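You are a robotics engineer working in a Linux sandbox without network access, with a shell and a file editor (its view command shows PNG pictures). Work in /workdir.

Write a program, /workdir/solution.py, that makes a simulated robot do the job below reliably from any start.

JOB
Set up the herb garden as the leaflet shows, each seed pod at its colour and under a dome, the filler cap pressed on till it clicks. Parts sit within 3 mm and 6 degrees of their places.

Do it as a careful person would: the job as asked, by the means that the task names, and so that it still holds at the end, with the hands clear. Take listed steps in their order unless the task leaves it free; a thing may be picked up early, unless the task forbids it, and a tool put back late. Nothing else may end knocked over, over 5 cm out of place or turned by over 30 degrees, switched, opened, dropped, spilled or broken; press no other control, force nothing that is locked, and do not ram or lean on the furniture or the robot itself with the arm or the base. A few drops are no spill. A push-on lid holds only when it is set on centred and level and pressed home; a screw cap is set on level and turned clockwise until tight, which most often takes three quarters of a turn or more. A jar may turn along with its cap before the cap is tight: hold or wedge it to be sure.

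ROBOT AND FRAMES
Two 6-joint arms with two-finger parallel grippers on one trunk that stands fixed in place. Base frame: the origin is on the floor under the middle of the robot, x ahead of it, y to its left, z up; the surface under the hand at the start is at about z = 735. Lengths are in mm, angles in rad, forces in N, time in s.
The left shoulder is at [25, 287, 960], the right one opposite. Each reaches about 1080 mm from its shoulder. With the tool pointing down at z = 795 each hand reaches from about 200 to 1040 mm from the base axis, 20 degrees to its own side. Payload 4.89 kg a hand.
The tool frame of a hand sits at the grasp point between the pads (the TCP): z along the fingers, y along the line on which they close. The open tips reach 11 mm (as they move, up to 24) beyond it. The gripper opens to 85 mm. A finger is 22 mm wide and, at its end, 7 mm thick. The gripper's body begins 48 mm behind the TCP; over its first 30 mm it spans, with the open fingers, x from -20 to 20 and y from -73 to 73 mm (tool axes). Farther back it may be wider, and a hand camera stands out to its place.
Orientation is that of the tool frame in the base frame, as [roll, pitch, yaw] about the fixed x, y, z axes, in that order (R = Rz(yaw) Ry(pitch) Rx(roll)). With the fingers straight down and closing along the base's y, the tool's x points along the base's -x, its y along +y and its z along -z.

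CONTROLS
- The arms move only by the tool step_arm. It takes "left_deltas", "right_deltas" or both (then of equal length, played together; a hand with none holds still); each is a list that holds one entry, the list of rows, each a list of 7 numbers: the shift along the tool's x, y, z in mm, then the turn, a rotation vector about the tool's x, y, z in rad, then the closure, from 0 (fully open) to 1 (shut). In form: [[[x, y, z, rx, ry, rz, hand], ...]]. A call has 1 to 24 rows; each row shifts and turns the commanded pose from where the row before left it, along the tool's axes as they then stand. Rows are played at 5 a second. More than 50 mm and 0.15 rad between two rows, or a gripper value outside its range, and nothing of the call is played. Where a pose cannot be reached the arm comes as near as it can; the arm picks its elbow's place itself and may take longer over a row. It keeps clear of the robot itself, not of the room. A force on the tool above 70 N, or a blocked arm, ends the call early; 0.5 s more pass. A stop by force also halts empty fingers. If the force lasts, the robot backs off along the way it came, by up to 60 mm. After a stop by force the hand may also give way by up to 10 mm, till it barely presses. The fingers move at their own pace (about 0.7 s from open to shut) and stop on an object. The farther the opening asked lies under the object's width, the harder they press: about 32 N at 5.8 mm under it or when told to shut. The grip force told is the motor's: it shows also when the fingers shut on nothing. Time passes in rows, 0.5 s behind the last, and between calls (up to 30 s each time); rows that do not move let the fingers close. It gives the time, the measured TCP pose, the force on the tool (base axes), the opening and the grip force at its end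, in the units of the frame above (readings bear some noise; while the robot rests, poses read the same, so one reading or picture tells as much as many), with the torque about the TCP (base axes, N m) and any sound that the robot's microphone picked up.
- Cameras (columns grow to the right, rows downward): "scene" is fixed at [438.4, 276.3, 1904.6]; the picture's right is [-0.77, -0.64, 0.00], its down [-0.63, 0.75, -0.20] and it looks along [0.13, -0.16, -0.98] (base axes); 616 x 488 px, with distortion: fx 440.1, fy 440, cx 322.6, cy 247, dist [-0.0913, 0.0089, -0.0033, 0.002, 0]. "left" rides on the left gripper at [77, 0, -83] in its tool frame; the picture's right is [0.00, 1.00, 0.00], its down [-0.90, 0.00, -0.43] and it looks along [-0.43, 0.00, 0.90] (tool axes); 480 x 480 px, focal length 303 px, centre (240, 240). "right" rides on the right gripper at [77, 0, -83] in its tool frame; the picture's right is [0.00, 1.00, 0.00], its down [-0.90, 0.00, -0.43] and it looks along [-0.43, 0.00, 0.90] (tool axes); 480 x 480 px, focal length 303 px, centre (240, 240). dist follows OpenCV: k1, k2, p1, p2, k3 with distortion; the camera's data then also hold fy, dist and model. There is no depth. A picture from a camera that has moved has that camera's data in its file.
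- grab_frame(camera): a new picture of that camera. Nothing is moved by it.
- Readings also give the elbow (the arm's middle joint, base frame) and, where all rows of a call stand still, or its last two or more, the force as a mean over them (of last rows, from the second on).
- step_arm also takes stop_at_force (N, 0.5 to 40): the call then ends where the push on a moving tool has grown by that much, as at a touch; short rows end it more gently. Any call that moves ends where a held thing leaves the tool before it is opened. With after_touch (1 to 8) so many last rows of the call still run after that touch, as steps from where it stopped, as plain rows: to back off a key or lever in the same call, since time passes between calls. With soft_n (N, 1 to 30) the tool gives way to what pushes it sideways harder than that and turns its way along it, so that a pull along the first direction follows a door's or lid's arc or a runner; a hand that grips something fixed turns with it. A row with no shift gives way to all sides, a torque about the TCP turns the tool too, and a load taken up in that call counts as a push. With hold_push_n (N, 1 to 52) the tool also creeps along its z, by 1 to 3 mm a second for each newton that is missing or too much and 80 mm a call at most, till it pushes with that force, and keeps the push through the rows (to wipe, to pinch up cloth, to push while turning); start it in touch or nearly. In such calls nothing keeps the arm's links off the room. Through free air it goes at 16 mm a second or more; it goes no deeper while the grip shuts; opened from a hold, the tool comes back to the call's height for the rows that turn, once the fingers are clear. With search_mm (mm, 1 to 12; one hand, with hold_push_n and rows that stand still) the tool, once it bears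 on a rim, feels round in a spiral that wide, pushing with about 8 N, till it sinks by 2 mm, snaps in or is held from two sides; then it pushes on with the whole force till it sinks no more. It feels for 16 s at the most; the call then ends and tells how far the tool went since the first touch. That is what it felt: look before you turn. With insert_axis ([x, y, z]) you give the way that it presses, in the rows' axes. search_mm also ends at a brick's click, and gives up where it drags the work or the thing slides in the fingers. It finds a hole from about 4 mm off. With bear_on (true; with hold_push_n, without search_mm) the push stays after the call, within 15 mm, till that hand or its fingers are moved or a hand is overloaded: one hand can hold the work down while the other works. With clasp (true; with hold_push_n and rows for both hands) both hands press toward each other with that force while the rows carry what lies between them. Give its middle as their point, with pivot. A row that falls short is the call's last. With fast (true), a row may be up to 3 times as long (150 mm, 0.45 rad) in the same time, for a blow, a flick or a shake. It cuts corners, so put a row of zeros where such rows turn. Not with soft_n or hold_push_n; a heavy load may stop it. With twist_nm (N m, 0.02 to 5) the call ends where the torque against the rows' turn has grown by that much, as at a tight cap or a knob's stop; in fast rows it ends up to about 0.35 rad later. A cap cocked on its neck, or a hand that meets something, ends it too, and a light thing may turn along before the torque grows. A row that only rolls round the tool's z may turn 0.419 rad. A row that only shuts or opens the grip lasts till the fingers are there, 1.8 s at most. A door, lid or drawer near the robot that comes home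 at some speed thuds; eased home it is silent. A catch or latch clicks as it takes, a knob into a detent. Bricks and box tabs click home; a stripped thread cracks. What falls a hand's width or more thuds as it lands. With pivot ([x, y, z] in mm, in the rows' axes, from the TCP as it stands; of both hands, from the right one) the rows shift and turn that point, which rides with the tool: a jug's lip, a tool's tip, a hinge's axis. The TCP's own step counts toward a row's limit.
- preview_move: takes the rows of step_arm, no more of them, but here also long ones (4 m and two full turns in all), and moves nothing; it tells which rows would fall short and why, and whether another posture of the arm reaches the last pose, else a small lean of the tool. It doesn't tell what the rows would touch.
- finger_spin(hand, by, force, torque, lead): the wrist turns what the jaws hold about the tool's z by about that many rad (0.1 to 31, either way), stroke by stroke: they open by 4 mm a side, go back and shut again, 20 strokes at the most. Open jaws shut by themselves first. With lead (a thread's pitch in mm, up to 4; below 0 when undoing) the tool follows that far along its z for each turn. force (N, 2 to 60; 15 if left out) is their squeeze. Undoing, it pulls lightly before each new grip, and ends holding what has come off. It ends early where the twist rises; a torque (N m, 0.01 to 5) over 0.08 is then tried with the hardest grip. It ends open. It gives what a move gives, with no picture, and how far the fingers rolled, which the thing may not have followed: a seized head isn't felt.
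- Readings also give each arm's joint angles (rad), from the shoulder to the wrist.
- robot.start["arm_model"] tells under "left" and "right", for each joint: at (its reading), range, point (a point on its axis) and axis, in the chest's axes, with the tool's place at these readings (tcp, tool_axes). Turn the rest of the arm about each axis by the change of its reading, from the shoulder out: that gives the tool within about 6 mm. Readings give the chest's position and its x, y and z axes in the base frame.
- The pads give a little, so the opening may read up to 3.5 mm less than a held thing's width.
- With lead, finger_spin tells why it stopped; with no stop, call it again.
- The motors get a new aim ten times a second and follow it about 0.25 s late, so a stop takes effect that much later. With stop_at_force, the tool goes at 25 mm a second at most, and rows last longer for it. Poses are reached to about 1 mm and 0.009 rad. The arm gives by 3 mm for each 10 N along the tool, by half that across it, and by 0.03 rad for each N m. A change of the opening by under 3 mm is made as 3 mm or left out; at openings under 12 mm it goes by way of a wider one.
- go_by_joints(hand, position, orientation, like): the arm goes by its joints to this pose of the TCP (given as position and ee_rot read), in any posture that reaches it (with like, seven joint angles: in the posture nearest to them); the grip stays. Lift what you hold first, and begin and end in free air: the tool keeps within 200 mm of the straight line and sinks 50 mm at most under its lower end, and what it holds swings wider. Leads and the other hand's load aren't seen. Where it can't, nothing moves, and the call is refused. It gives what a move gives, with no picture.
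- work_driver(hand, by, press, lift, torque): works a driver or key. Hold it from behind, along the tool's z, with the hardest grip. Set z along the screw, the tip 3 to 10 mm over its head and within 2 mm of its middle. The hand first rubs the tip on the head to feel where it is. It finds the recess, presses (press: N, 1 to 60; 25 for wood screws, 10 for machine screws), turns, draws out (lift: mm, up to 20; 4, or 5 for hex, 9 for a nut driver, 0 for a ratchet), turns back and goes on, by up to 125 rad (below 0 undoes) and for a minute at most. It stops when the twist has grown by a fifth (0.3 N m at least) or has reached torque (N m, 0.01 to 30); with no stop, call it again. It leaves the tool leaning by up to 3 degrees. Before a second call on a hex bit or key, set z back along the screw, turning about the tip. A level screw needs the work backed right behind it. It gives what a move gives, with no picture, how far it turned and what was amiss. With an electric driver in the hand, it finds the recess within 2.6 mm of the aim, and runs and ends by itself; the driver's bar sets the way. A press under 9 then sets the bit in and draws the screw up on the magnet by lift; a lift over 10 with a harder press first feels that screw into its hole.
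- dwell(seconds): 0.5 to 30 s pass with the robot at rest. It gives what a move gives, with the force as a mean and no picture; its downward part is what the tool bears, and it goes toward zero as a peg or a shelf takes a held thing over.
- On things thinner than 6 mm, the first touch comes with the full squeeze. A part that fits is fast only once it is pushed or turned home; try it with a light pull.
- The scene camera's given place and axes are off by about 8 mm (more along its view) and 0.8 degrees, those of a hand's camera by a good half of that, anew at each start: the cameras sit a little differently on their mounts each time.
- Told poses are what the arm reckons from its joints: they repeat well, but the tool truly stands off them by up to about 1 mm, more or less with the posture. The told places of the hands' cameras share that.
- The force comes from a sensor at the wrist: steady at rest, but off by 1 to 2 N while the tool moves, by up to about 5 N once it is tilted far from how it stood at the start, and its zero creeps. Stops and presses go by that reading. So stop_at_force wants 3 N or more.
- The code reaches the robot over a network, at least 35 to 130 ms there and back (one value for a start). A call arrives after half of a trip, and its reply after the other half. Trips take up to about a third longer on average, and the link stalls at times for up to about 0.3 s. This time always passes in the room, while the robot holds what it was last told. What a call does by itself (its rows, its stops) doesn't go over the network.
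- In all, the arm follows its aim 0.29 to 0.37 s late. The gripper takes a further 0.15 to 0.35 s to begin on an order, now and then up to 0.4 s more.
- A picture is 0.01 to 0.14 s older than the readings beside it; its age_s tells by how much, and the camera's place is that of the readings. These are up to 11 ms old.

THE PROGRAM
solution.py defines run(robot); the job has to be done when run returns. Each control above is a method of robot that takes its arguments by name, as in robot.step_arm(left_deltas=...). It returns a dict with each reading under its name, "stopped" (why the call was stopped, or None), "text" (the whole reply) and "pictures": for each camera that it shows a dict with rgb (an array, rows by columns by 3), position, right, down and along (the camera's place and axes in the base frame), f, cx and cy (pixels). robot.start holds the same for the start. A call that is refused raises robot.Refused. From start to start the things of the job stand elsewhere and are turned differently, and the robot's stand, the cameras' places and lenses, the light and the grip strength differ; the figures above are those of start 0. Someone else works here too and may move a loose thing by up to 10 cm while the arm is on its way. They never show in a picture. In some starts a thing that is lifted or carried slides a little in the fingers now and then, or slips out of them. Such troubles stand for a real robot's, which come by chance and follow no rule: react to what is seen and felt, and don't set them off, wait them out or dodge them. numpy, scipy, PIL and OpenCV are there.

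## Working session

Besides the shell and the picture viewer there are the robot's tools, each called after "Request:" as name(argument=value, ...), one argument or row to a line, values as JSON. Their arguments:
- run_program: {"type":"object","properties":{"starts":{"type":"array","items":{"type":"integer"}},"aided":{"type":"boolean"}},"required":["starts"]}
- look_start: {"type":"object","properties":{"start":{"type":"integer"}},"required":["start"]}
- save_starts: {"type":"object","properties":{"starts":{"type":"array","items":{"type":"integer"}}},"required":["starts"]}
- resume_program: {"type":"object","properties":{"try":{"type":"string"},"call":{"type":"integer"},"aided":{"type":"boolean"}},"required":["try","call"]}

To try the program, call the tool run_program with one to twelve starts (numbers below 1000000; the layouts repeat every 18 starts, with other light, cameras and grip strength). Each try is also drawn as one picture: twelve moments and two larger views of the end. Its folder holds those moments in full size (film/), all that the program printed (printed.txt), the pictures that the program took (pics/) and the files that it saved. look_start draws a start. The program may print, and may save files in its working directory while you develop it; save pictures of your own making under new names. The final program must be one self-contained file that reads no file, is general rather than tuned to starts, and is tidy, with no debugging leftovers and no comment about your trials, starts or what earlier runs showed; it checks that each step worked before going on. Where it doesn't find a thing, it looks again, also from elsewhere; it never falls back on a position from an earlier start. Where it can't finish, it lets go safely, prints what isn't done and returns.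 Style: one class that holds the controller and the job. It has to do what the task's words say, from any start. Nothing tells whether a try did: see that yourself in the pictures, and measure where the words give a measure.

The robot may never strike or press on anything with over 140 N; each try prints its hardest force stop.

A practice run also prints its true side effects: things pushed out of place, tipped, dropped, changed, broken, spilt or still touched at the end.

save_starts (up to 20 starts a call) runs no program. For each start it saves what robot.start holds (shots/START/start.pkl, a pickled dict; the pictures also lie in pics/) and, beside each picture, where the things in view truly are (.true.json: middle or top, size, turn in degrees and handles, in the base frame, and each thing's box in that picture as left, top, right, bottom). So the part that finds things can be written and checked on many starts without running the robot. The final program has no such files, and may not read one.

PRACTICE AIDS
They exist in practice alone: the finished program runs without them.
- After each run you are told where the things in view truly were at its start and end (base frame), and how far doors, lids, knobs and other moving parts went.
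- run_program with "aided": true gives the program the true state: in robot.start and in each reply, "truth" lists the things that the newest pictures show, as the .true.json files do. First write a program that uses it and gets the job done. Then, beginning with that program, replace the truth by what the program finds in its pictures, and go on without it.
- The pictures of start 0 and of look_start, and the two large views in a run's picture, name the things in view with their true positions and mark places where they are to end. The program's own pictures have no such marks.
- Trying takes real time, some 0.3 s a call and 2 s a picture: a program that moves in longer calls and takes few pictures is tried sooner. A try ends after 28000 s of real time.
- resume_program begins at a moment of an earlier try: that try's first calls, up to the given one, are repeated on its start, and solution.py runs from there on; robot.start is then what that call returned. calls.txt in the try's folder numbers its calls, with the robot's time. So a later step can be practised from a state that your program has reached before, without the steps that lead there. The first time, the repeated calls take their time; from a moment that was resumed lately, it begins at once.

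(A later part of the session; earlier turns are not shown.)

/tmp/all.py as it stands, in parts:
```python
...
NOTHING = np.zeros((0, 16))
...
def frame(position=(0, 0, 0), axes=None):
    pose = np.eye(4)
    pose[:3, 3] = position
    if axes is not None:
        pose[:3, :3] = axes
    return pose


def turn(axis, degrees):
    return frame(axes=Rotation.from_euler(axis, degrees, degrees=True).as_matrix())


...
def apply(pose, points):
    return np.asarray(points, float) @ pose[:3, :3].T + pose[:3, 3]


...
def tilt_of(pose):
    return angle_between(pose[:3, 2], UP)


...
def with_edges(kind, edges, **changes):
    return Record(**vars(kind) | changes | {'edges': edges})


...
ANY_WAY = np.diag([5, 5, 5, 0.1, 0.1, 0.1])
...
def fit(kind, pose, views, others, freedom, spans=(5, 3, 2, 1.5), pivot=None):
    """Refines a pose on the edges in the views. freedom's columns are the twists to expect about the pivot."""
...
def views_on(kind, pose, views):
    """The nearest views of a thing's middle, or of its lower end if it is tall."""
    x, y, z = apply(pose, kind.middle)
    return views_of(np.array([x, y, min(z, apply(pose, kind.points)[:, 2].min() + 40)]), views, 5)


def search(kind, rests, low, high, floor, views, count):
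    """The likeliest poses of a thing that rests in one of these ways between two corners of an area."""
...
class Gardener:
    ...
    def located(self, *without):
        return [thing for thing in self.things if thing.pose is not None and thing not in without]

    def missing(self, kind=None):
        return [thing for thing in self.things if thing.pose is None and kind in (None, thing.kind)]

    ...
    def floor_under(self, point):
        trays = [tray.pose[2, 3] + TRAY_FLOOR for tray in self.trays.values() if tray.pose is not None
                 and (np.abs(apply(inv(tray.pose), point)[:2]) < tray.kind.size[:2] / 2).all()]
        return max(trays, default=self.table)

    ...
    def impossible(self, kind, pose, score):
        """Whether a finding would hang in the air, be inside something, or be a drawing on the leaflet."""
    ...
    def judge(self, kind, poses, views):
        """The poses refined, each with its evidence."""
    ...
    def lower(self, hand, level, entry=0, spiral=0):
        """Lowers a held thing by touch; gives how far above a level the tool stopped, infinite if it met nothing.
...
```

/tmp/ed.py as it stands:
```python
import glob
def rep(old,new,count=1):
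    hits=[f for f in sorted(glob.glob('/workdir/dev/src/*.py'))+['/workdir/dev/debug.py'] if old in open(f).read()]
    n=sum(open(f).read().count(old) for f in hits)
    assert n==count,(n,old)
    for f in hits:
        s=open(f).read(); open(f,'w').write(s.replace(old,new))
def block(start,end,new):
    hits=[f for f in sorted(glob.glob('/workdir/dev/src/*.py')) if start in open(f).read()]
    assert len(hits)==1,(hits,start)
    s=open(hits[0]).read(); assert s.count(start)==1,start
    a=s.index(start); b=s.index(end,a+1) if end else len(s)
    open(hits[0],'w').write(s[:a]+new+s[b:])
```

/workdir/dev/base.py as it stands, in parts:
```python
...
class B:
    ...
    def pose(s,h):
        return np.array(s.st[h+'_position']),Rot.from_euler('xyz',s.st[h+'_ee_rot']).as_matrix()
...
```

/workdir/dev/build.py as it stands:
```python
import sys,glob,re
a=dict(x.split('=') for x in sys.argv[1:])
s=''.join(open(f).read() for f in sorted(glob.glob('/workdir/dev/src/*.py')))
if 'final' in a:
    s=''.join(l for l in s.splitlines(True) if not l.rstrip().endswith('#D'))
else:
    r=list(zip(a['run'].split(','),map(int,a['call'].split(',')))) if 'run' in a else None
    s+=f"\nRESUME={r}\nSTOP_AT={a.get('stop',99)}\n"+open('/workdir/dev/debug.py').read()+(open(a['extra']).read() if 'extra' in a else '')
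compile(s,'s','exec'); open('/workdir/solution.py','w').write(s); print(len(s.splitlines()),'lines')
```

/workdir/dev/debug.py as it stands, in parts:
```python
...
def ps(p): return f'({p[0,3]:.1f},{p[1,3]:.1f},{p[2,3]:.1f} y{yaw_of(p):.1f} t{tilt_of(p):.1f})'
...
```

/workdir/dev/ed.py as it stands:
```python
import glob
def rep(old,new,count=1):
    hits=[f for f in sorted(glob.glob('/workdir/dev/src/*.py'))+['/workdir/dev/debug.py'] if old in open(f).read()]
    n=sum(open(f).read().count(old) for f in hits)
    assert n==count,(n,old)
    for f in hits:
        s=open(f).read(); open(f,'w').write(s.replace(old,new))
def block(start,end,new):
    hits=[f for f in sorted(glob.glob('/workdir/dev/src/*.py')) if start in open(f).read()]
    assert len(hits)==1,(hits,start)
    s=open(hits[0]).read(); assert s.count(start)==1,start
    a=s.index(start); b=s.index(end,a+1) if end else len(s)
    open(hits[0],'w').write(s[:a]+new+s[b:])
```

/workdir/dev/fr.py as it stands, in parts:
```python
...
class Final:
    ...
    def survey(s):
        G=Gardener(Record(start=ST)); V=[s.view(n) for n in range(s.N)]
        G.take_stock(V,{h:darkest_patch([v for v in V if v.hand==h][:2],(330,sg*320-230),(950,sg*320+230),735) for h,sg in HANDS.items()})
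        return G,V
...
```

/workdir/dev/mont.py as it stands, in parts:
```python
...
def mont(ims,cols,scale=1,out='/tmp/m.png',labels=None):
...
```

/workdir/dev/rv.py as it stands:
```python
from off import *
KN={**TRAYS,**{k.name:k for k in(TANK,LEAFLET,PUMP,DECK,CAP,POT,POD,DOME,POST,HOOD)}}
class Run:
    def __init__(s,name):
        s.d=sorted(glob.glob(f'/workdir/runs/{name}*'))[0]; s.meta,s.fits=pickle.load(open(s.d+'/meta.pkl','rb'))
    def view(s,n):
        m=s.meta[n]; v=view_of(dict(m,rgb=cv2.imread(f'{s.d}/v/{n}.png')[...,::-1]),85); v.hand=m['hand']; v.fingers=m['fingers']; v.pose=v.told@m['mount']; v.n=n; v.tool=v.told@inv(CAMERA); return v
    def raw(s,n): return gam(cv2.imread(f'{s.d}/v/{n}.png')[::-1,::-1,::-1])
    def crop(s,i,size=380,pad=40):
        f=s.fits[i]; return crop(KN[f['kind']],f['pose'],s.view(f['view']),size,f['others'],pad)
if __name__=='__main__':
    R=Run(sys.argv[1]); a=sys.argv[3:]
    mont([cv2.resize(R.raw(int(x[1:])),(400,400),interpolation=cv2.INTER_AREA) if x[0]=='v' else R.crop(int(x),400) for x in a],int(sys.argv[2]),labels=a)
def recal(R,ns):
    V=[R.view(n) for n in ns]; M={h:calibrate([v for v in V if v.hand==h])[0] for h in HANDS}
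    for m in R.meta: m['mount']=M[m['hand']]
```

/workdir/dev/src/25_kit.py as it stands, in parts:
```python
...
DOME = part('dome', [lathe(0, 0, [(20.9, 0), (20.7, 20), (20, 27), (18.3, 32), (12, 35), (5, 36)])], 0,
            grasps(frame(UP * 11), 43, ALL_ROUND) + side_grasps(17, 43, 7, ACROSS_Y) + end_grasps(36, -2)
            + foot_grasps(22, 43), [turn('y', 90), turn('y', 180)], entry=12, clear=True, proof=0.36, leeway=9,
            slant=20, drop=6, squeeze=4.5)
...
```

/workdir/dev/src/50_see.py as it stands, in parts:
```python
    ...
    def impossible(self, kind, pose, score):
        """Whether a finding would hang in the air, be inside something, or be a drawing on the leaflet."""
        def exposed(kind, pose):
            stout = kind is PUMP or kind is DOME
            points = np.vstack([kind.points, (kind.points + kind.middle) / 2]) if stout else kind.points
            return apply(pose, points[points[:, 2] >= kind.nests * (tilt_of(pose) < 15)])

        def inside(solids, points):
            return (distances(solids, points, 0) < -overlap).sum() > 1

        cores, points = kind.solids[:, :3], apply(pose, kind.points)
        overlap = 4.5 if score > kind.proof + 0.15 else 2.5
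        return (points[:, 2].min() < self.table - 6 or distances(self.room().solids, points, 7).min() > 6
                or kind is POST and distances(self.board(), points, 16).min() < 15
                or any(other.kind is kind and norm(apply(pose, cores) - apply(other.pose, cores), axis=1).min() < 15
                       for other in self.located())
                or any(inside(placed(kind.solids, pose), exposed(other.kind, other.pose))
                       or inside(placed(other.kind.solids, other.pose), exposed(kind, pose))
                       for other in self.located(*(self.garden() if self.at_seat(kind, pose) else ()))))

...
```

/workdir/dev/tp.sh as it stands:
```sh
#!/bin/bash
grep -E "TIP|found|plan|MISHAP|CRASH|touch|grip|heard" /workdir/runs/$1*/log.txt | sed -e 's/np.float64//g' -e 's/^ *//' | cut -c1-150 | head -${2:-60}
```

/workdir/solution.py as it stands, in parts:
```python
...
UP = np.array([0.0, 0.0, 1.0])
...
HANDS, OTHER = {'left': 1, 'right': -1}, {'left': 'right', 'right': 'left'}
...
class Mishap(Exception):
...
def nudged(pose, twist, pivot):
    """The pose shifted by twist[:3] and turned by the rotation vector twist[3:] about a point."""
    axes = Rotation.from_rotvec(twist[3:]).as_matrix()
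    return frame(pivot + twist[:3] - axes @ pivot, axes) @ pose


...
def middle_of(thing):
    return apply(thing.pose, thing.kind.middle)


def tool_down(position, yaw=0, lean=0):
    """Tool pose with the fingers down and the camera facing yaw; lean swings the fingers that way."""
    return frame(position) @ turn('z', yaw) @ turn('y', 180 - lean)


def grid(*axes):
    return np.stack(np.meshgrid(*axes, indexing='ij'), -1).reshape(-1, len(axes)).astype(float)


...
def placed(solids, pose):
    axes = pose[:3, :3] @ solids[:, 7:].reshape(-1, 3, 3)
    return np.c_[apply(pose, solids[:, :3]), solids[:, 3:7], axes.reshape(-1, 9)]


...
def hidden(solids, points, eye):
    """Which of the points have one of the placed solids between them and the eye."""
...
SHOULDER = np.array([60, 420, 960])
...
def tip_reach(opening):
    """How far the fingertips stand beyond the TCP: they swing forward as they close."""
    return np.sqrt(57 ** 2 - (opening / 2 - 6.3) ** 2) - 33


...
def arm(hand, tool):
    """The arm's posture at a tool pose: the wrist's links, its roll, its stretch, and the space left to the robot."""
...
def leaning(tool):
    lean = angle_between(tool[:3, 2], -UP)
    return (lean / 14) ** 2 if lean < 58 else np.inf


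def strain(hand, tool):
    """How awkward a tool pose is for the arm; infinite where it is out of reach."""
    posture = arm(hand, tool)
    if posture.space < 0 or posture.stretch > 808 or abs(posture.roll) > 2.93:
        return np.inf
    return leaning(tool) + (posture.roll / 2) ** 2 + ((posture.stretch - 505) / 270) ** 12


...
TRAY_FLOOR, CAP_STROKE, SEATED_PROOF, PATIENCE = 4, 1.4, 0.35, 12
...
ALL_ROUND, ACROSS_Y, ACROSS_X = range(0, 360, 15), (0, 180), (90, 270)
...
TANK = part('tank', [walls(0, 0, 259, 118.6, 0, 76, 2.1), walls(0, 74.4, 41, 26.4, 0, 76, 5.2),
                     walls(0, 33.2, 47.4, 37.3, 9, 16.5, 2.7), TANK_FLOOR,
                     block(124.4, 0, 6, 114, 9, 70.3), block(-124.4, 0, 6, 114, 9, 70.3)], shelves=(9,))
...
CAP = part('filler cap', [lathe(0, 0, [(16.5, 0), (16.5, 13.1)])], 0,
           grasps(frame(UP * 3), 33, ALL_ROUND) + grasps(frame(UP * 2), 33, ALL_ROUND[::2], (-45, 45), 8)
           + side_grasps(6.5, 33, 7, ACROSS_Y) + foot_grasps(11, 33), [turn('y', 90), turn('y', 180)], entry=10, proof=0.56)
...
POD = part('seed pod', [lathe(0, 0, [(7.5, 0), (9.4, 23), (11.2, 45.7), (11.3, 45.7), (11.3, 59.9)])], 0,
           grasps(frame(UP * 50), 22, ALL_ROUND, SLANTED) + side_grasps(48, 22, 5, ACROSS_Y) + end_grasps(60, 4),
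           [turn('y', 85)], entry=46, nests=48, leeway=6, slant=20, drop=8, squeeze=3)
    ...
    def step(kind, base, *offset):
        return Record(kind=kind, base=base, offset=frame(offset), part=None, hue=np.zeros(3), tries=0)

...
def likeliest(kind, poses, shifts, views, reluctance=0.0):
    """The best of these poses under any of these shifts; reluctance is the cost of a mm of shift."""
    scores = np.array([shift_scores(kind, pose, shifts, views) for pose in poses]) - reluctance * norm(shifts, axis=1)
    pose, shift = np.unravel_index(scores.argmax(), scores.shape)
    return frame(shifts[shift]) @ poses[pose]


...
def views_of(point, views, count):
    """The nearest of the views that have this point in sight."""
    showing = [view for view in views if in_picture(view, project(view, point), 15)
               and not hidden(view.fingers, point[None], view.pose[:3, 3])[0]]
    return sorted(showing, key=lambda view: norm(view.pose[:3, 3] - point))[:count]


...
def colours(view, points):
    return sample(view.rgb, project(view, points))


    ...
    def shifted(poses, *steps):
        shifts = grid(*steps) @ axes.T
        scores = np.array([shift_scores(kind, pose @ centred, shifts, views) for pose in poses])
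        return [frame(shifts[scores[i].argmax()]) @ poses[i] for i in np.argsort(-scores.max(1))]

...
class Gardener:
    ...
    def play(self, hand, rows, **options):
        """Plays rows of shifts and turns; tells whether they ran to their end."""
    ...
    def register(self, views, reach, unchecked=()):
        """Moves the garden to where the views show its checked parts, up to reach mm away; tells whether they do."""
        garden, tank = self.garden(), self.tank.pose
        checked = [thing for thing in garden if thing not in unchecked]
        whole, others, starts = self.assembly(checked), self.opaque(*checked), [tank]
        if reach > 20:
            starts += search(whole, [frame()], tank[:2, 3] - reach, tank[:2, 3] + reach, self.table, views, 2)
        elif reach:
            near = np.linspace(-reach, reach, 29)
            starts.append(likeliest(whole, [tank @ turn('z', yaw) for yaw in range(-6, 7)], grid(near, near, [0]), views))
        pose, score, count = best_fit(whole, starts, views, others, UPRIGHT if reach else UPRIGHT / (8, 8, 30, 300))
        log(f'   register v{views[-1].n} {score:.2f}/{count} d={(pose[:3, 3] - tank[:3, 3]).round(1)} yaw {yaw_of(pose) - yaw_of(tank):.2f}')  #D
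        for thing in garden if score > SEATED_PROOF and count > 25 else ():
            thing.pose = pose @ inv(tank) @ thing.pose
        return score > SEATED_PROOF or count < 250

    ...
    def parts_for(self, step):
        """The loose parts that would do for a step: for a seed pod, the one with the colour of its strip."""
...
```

```bash
cd /workdir/dev; ./tp.sh 045 40; grep -n -E "confirm|held" ../runs/045*/log.txt | cut -c1-130 | head -20
```

```text
plan filler cap(541.1,310.0,739.1 y1.5 t0.0) PARK(550.0,120.0,735.0 y-15.0 t0.0) left c45 (8,5) w33 o49/49 lean 24/24
grip True 32.7 35.2 [-0.2  0.   1.3]
touch -0.8 [-0.1  0.4] [0.2 0.2 1.6] 32.7 35.2
TIP set 0
found filler cap (550.1,120.4,735.0 y0.1 t0.0) 0.87
no plan
no plan
TIP done
plan filler cap(550.1,120.4,735.0 y0.1 t0.0)  left c2 (2,1) w33 o49/49 lean 0/0
plan filler cap(550.1,120.4,735.0 y0.1 t0.0)  left c2 (2,1) w33 o49/49 lean 0/0
grip True 32.7 35.1 [-0.2  0.8 -0.6]
touch 1.1 [-0.4  0.8] [0.1 0.8 0.1] 32.7 35.1
heard 140 snap
2:   confirm#0 filler cap v0 0.80/50 d=[ 0.3 -0.1 -0.1] r=[-0.2  0.  -0.5]
5:   held#1 filler cap v1 0.55/28 d=[0. 0. 0.] r=[0. 0. 0.]
7:   held#2 filler cap v2 0.60/41 d=[0. 0. 0.] r=[0. 0. 0.]
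23:   confirm#5 filler cap v11 0.78/58 d=[ 0.4  0.  -0. ] r=[0.  0.  0.2]
26:   held#6 filler cap v12 0.72/40 d=[0. 0. 0.] r=[0. 0. 0.]
28:   held#7 filler cap v13 0.65/40 d=[0. 0. 0.] r=[0. 0. 0.]
32:   held#8 filler cap v14 0.65/40 d=[0. 0. 0.] r=[0. 0. 0.]
```

```bash
cd /workdir/dev; rm -r src; cp -r /tmp/src_v9 src; cat sv.py; ls ../runs | cut -c1-3 | uniq -c | awk '{printf "%s:%s ",$2,$1}'
cat > dm.py <<'E'
from fr import *
for name in sys.argv[1:]:
    R=Final(name); G,V=R.survey(); out=[]
    for th in [t for t in G.things if t.kind in (DOME,) and t.pose is not None]:
        p=th.pose; th.pose=None; c=apply(p,th.kind.middle)
        up=max((f.score for f in G.judge(th.kind,search(th.kind,[frame()],c[:2]-10,c[:2]+10,737,V,2),V)),default=0)
        ly=max((f.score for f in G.judge(th.kind,search(th.kind,th.kind.lying,c[:2]-25,c[:2]+25,737,V,4),V) if not G.impossible(th.kind,f.pose,f.score)),default=0)
        th.pose=p; out.append(f'{up:.2f}/{ly:.2f}'+('!' if tilt_of(p)>5 or ly>up-.05 else ''))
    print(name,[t.kind.name for t in G.missing()],[(t.kind.name,round(tilt_of(t.pose))) for t in G.located() if tilt_of(t.pose)>5],*out,flush=True)
E
ls ../runs | grep -E "^0(33|36)" | timeout 570 xargs -P2 -n2 python dm.py
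```

```text
from fr import *
for name in sys.argv[1:]:
    R=Final(name); G,V=R.survey()
    P=[t for t in G.things if t.kind is POST][0]; p0=P.pose; P.pose=None
    c=G.trays['left'].pose[:3,3]; F=[]
    for poses in G.candidates(POST,c,240,V): F+=G.judge(POST,poses,V); break
    F=[f for f in sorted(F,key=lambda f:-f.score) if not G.impossible(POST,f.pose,f.score)]
    gh=[f.score for f in F if p0 is None or spacing(f.pose,p0)>15]
    P.pose=p0
    print(name[:3],name[9:],None if p0 is None else (ps(p0),round(float(P.margin+POST.proof),2)),'ghost',round(max(gh+[0]),2),[t.kind.name for t in G.missing() if R.N==16 or t.kind is not LEAFLET],flush=True)
002:1 003:1 004:1 005:1 006:12 007:1 008:1 009:2 010:2 011:6 012:6 013:6 014:6 015:8 016:1 017:1 018:10 019:8 020:1 021:10 022:1 023:10 028:9 029:1 030:1 031:1 032:10 033:9 034:2 035:2 036:10 037:1 038:1 039:1 040:1 041:1 042:1 043:1 044:1 045:1 033_start100 [] [] 0.61/0.46 0.55/0.56! 0.55/0.21 0.61/0.32 0.58/0.53!
033_start102 [] [('lamp post', 107)] 0.62/0.26 0.55/0.56! 0.53/0.53! 0.62/0.33 0.52/0.20
033_start101 [] [('lamp post', 96)] 0.60/0.28 0.54/0.52! 0.60/0.25 0.51/0.39 0.49/0.20
033_start103 [] [] 0.59/0.27 0.57/0.53! 0.54/0.55! 0.59/0.50 0.53/0.25
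033_start104 [] [] 0.61/0.25 0.57/0.24 0.61/0.22 0.54/0.21 0.54/0.36
033_start106 ['lamp post'] [] 0.62/0.25 0.54/0.47 0.62/0.22 0.50/0.29 0.49/0.22
033_start105 [] [('lamp post', 90)] 0.66/0.27 0.65/0.27 0.59/0.26 0.57/0.54! 0.59/0.30
033_start107 [] [] 0.63/0.27 0.56/0.29 0.52/0.58! 0.64/0.41 0.55/0.55!
033_start108 [] [('lamp post', 95)] 0.54/0.51! 0.53/0.23 0.52/0.26 0.54/0.55! 0.52/0.53!
036_start70 [] [] 0.59/0.28 0.55/0.30 0.56/0.55! 0.59/0.26 0.52/0.25
036_start69 [] [('lamp post', 90)] 0.58/0.54! 0.52/0.20 0.49/0.50! 0.58/0.24 0.52/0.30
036_start71 [] [] 0.62/0.59! 0.48/0.29 0.48/0.50! 0.62/0.47 0.44/0.45!
036_start72 [] [('lamp post', 94)] 0.64/0.24 0.63/0.59! 0.64/0.37 0.62/0.37 0.61/0.26
036_start74 [] [] 0.63/0.24 0.61/0.30 0.61/0.35 0.60/0.40 0.59/0.26
036_start73 [] [] 0.58/0.25 0.58/0.55! 0.58/0.27 0.57/0.26 0.56/0.24
036_start75 [] [('net pot', 71)] 0.60/0.59! 0.60/0.29 0.61/0.25 0.60/0.60! 0.59/0.58!
036_start78 [] [] 0.62/0.59! 0.55/0.29 0.62/0.23 0.54/0.25 0.55/0.56!
036_start76 [] [('pump', 89), ('net pot', 80), ('lamp post', 89)] 0.59/0.58! 0.56/0.55! 0.55/0.23 0.59/0.56! 0.55/0.27
036_start77 [] [('lamp post', 91)] 0.65/0.23 0.60/0.26 0.59/0.31 0.64/0.25 0.61/0.31
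```

```bash
cd /workdir/dev; cat > dm2.py <<'E'
from fr import *
R=Final('036_start75'); G,V=R.survey(); ims=[]
for th in [t for t in G.things if t.kind in (DOME,) and t.pose is not None]:
    p=th.pose; th.pose=None; c=apply(p,th.kind.middle)
    F=sorted((f for f in G.judge(th.kind,search(th.kind,th.kind.lying,c[:2]-25,c[:2]+25,737,V,4),V)),key=lambda f:-f.score)
    print(ps(p),[(ps(f.pose),round(float(f.score),2),bool(G.impossible(DOME,f.pose,f.score))) for f in F[:2]])
    if not ims: W=views_on(DOME,p,V); ims=[crop(DOME,q,v,280) for q in (p,F[0].pose) for v in W]
    th.pose=p
from rv import Run
Q=Run('039_start53'); print(len(Q.meta)); W=[Q.view(n) for n in range(len(Q.meta)-5,len(Q.meta))]
q=frame((560,-336,775.9))@turn('y',180); q=fit(DOME,q,W,NOTHING,ANY_WAY); K=with_edges(DOME,DOME.edges[::40])
ims+=[crop(K,q,v,280) for v in W]
mont(ims,5)
E
timeout 300 python dm2.py
```

```text
(372.4,-205.7,739.6 y-2.4 t0.0) [('(372.0,-207.0,767.5 y-178.6 t177.3)', 0.59, False), ('(378.5,-197.4,755.3 y-9.1 t86.4)', 0.24, False)]
(367.5,-311.0,739.6 y-0.8 t0.0) [('(367.7,-310.8,763.2 y179.7 t177.4)', 0.61, True), ('(359.7,-309.7,755.1 y-17.8 t87.4)', 0.29, False)]
(336.2,-256.7,739.6 y0.9 t0.0) [('(333.6,-258.9,764.7 y-179.3 t172.4)', 0.57, True), ('(326.7,-274.2,760.5 y-84.8 t97.2)', 0.25, False)]
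(330.5,-362.1,739.6 y0.6 t0.0) [('(329.9,-361.9,765.8 y180.0 t174.3)', 0.6, False), ('(320.2,-381.9,755.9 y-93.3 t92.7)', 0.27, False)]
(365.2,-417.6,739.6 y-0.4 t0.0) [('(363.4,-416.6,767.1 y-179.5 t176.9)', 0.58, False), ('(350.2,-407.8,758.3 y-67.1 t83.0)', 0.24, False)]
70
```

View /tmp/m.png

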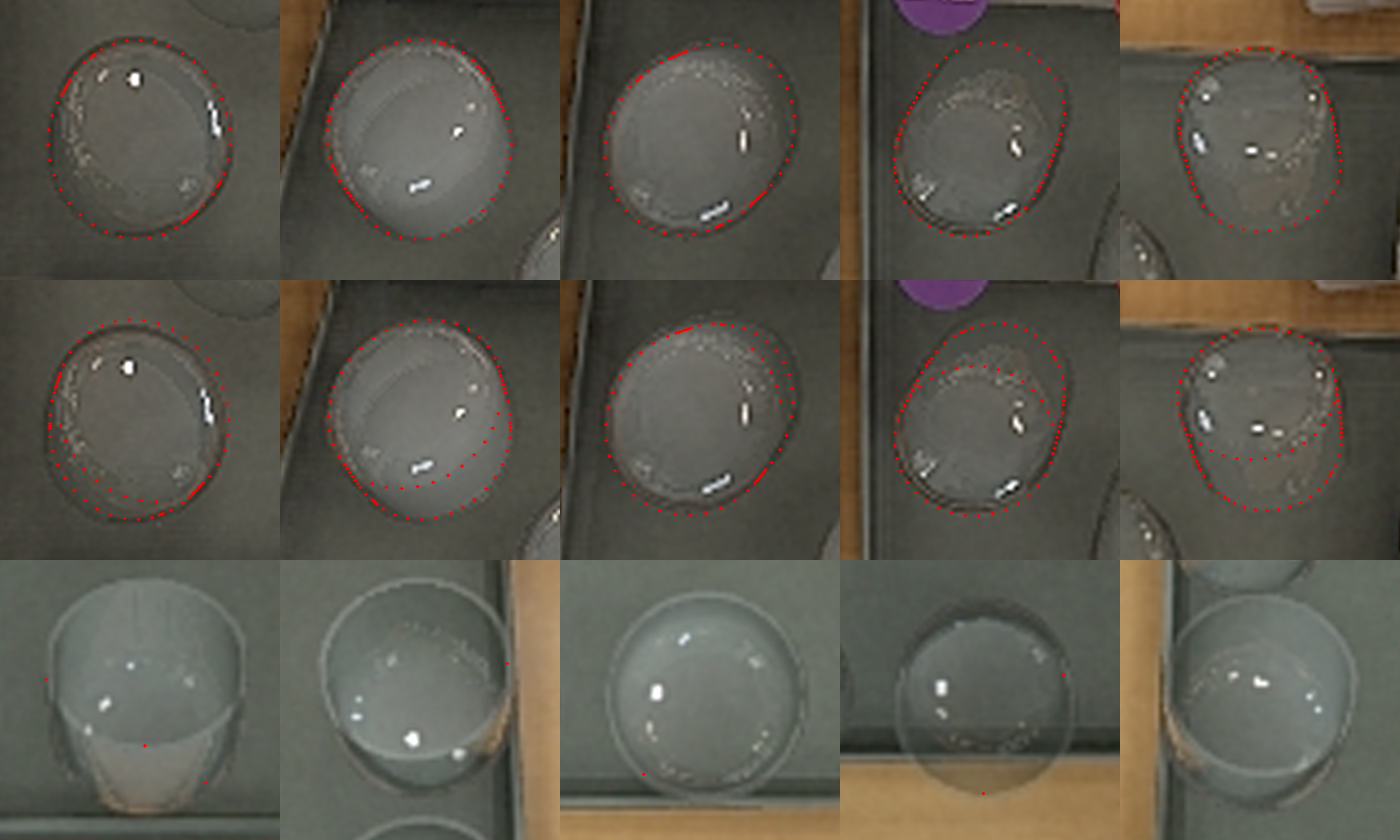

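```bash
cd /workdir/dev; cat > e.py <<'E'
from ed import *
rep('''        return (points[:, 2].min() < self.table - 6 or distances''','''        # A dome has much the same outline as one that stands on its head a little lower.
        lowest = self.floor_under(pose[:3, 3]) - 2.5 if kind is DOME else self.table - 6
        return (points[:, 2].min() < lowest or distances''')
E
python e.py; sed -i 's/t.kind in (DOME,)/t.kind in (DOME,POT)/' dm.py; (ls ../runs | grep -E "^0(33|36|32)" | timeout 570 xargs -P2 -n2 python dm.py)
```

```text
032_start61 [] [('lamp post', 94)] 0.80/0.00 0.81/0.00 0.80/0.00 0.79/0.36 0.74/0.18 0.64/0.00 0.59/0.00 0.64/0.16 0.56/0.22 0.56/0.23
032_start59 [] [('lamp post', 89)] 0.84/0.00 0.84/0.00 0.84/0.18 0.84/0.00 0.83/0.00 0.63/0.00 0.62/0.22 0.64/0.25 0.58/0.22 0.57/0.19
032_start62 [] [] 0.84/0.35 0.83/0.00 0.82/0.00 0.83/0.00 0.82/0.00 0.61/0.30 0.55/0.26 0.61/0.00 0.53/0.00 0.50/0.19
032_start60 [] [] 0.85/0.37 0.84/0.00 0.83/0.00 0.83/0.00 0.84/0.00 0.60/0.25 0.55/0.19 0.55/0.00 0.60/0.20 0.51/0.25
032_start63 [] [('lamp post', 96)] 0.83/0.00 0.83/0.00 0.81/0.00 0.73/0.31 0.70/0.36 0.51/0.00 0.49/0.18 0.45/0.00 0.44/0.20 0.44/0.21
032_start65 [] [('lamp post', 96)] 0.86/0.36 0.82/0.00 0.81/0.00 0.81/0.00 0.77/0.00 0.64/0.28 0.57/0.00 0.64/0.22 0.54/0.21 0.55/0.24
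032_start64 [] [] 0.83/0.00 0.82/0.00 0.82/0.00 0.81/0.00 0.80/0.34 0.64/0.00 0.62/0.25 0.64/0.22 0.58/0.19 0.58/0.24
032_start66 [] [('lamp post', 107)] 0.83/0.00 0.82/0.00 0.80/0.00 0.74/0.00 0.82/0.00 0.59/0.24 0.60/0.19 0.51/0.21 0.51/0.00 0.45/0.20
032_start67 [] [] 0.81/0.00 0.81/0.00 0.81/0.00 0.79/0.00 0.80/0.00 0.58/0.25 0.56/0.20 0.58/0.00 0.51/0.21 0.51/0.24
033_start100 [] [] 0.84/0.00 0.83/0.00 0.84/0.00 0.83/0.00 0.83/0.36 0.61/0.28 0.55/0.27 0.55/0.21 0.61/0.18 0.58/0.23
032_start68 [] [] 0.83/0.00 0.83/0.00 0.82/0.00 0.82/0.00 0.82/0.00 0.62/0.22 0.60/0.00 0.61/0.21 0.61/0.00 0.57/0.17
033_start101 [] [('lamp post', 96)] 0.85/0.37 0.84/0.00 0.83/0.00 0.82/0.00 0.79/0.00 0.60/0.28 0.54/0.00 0.60/0.18 0.51/0.20 0.49/0.19
033_start102 [] [('lamp post', 107)] 0.82/0.00 0.82/0.00 0.80/0.00 0.72/0.00 0.81/0.00 0.62/0.26 0.55/0.26 0.53/0.18 0.62/0.22 0.52/0.20
033_start104 [] [] 0.84/0.00 0.84/0.00 0.83/0.00 0.83/0.00 0.82/0.00 0.61/0.25 0.57/0.00 0.61/0.22 0.54/0.21 0.54/0.36
033_start103 [] [] 0.83/0.00 0.83/0.00 0.83/0.00 0.83/0.00 0.83/0.00 0.59/0.27 0.57/0.22 0.54/0.26 0.59/0.29 0.53/0.20
033_start105 [] [('lamp post', 90)] 0.83/0.00 0.82/0.32 0.82/0.00 0.81/0.35 0.82/0.00 0.66/0.27 0.65/0.20 0.59/0.26 0.57/0.20 0.59/0.19
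033_start108 [] [('lamp post', 95)] 0.84/0.00 0.84/0.00 0.84/0.00 0.83/0.00 0.84/0.00 0.54/0.19 0.53/0.23 0.52/0.26 0.54/0.23 0.52/0.15
033_start106 ['lamp post'] [] 0.83/0.00 0.82/0.00 0.78/0.00 0.78/0.00 0.64/0.31 0.62/0.23 0.54/0.24 0.62/0.19 0.50/0.19 0.49/0.22
036_start69 [] [('lamp post', 90)] 0.84/0.00 0.82/0.38 0.81/0.00 0.81/0.00 0.79/0.36 0.58/0.00 0.52/0.20 0.49/0.00 0.58/0.24 0.52/0.20
033_start107 [] [] 0.84/0.00 0.84/0.00 0.84/0.00 0.83/0.00 0.80/0.33 0.63/0.27 0.56/0.17 0.52/0.00 0.64/0.41 0.55/0.33
036_start70 [] [] 0.83/0.00 0.82/0.11 0.82/0.00 0.83/0.00 0.72/0.29 0.59/0.20 0.55/0.30 0.56/0.00 0.59/0.22 0.52/0.25
036_start72 [] [('lamp post', 94)] 0.85/0.00 0.84/0.00 0.85/0.00 0.83/0.00 0.81/0.00 0.64/0.24 0.63/0.23 0.64/0.37 0.62/0.37 0.61/0.26
```

```bash
cd /workdir/dev; pkill -f dm.py; python build.py final=1; awk 'length>120{print FILENAME":"FNR": "length": "$0}' src/*.py | grep -v '#D$'; grep -n -E "#D|log\(|traceback|note_|open\(" ../solution.py; python -m pyflakes ../solution.py
```

```text
1738 lines
src/10_geometry.py:156: 127:     return placed(kind.solids, pose), np.c_[apply(pose, edges[:, :3]), edges[:, 3:6] @ axes, edges[:, 6:9] @ axes, edges[:, 9]]
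src/20_robot.py:107: 123:     """The tool pose shifted along the line from the shoulder to a target till the arm is neither cramped nor stretched."""
src/20_robot.py:126: 124:     corners = np.vstack([SHOULDER * (1, HANDS[hand], 1), arm(hand, tool).joints[::-1], (tool @ CAMERA)[:3, 3], tool[:3, 3]])
src/30_vision.py:165: 121:     """The likeliest pose of a held thing that may have slid or turned between the pads; the first view is its hand's."""
src/30_vision.py:251: 124:     return np.vstack([np.ones((1, 3))] + [colours(view, points[~hidden(solids, points, view.pose[:3, 3])]) / view.rgb.mean()
src/30_vision.py:335: 121:     for rolled in shifted([frame(point, axes) @ turn('z', roll) for roll in range(0, 180, 12)], across, across, [0])[:2]:
src/50_see.py:16: 123:         return [thing for thing in self.things if thing.kind.grasps and thing not in garden and kind in (None, thing.kind)]
src/50_see.py:157: 121:         turned = [nudged(thing.pose, np.r_[0, 0, 0, angle * UP], middle_of(thing)) for angle in np.radians(range(-3, 4))]
src/50_see.py:173: 122:         for centres in ([each.last_seen for each in (self.tank, *self.trays.values())], grid([620], (0, 350, -350), [0])):
src/50_see.py:260: 122:             starts.append(likeliest(whole, [tank @ turn('z', yaw) for yaw in range(-6, 7)], grid(near, near, [0]), views))
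src/60_plan.py:64: 121:         bounds = [cost + strain(hand, start @ grasp.pose) + leaning(min(goals @ grasp.pose, key=lambda tool: tool[2, 2]))
src/70_handle.py:96: 121:                 self.play(hand, np.zeros((3, 6)), hold_push_n=10, search_mm=spiral, insert_axis=(-start[2, :3]).tolist())
src/70_handle.py:175: 122:         tool = min((tool_down(apply(cap.pose, UP * (CAP.size[2] + CAP_STROKE + tip_reach(0))), yaw) for yaw in ALL_ROUND),
src/70_handle.py:208: 121:                 needed = thing.kind is TANK or thing.kind is step.kind and (step.kind is POD or not self.parts_for(step))
789:    shades = np.log(seen_colours(points, views, solids) + 0.25)
799:    shade = np.array([np.log((colours(view, points).max(1) + 5) / view.rgb.mean()) for view in views])
python3.13: No module named pyflakes
```

```bash
cd /workdir/dev; cat > e.py <<'E'
from ed import *
rep('''    return placed(kind.solids, pose), np.c_[apply(pose, edges[:, :3]), edges[:, 3:6] @ axes, edges[:, 6:9] @ axes, edges[:, 9]]''',
'''    moved = np.c_[apply(pose, edges[:, :3]), edges[:, 3:6] @ axes, edges[:, 6:9] @ axes, edges[:, 9]]
    return placed(kind.solids, pose), moved''')
rep('''shifted along the line from the shoulder to a target till the arm is neither cramped nor stretched.''','''shifted along the line from shoulder to target till the arm is neither cramped nor stretched.''')
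rep('''    corners = np.vstack([SHOULDER * (1, HANDS[hand], 1), arm(hand, tool).joints[::-1], (tool''','''    shoulder = SHOULDER * (1, HANDS[hand], 1)
    corners = np.vstack([shoulder, arm(hand, tool).joints[::-1], (tool''')
rep('''may have slid or turned between the pads; the first view is its hand's.''','''may have slid or turned in the fingers; the first view is its hand's.''')
rep('''    return np.vstack([np.ones((1, 3))] + [colours(view, points[~hidden(solids, points, view.pose[:3, 3])]) / view.rgb.mean()
                                          for view in views_of(points.mean(0), views, 4)])''','''    seen = [colours(view, points[~hidden(solids, points, view.pose[:3, 3])]) / view.rgb.mean()
            for view in views_of(points.mean(0), views, 4)]
    return np.vstack([np.ones((1, 3)), *seen])''')
rep('''    for rolled in shifted([frame(point, axes) @ turn('z', roll) for roll in range(0, 180, 12)], across, across, [0])[:2]:''','''    rolls = [frame(point, axes) @ turn('z', roll) for roll in range(0, 180, 12)]
    for rolled in shifted(rolls, across, across, [0])[:2]:''')
rep('''        return [thing for thing in self.things if thing.kind.grasps and thing not in garden and kind''','''        return [thing for thing in self.things
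                if thing.kind.grasps and thing not in garden and kind''')
rep('''        turned = [nudged(thing.pose, np.r_[0, 0, 0, angle * UP], middle_of(thing)) for angle in np.radians(range(-3, 4))]''','''        turned = [nudged(thing.pose, np.r_[0, 0, 0, yaw * UP], middle_of(thing)) for yaw in np.radians(range(-3, 4))]''')
rep('''        for centres in ([each.last_seen for each in (self.tank, *self.trays.values())], grid([620]''','''        kit = [each.last_seen for each in (self.tank, *self.trays.values())]
        for centres in (kit, grid([620]''')
rep('''            near = np.linspace(-reach, reach, 29)
            starts.append(likeliest(whole, [tank @ turn('z', yaw) for yaw in range(-6, 7)], grid(near, near, [0]), views))''','''            near, turned = np.linspace(-reach, reach, 29), [tank @ turn('z', yaw) for yaw in range(-6, 7)]
            starts.append(likeliest(whole, turned, grid(near, near, [0]), views))''')
rep('''        bounds = [cost + strain(hand, start @ grasp.pose) + leaning(min(goals @ grasp.pose, key=lambda tool: tool[2, 2]))
                  for cost, hand, grasp in options]''','''        bounds = [cost + strain(hand, start @ grasp.pose)
                  + leaning(min(goals @ grasp.pose, key=lambda tool: tool[2, 2])) for cost, hand, grasp in options]''')
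rep('''                self.play(hand, np.zeros((3, 6)), hold_push_n=10, search_mm=spiral, insert_axis=(-start[2, :3]).tolist())''','''                down = (-start[2, :3]).tolist()
                self.play(hand, np.zeros((3, 6)), hold_push_n=10, search_mm=spiral, insert_axis=down)''')
rep('''        tool = min((tool_down(apply(cap.pose, UP * (CAP.size[2] + CAP_STROKE + tip_reach(0))), yaw) for yaw in ALL_ROUND),
                   key=lambda tool: strain(hand, tool))''','''        touching = apply(cap.pose, UP * (CAP.size[2] + CAP_STROKE + tip_reach(0)))
        tool = min((tool_down(touching, yaw) for yaw in ALL_ROUND), key=lambda tool: strain(hand, tool))''')
rep('''                needed = thing.kind is TANK or thing.kind is step.kind and (step.kind is POD or not self.parts_for(step))
                if needed or thing.sought_at''','''                needed = thing.kind is step.kind and (step.kind is POD or not self.parts_for(step))
                if needed or thing is self.tank or thing.sought_at''')
E
python e.py; python build.py final=1; awk 'length>120' ../solution.py; rm -rf /tmp/src_v9; cp -r src /tmp/src_v9; timeout 200 python sv.py 036_start76
```

```text
1745 lines
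036 76 ('(486.2,398.7,767.5 y85.7 t89.4)', 0.64) ghost 0.28 []
```

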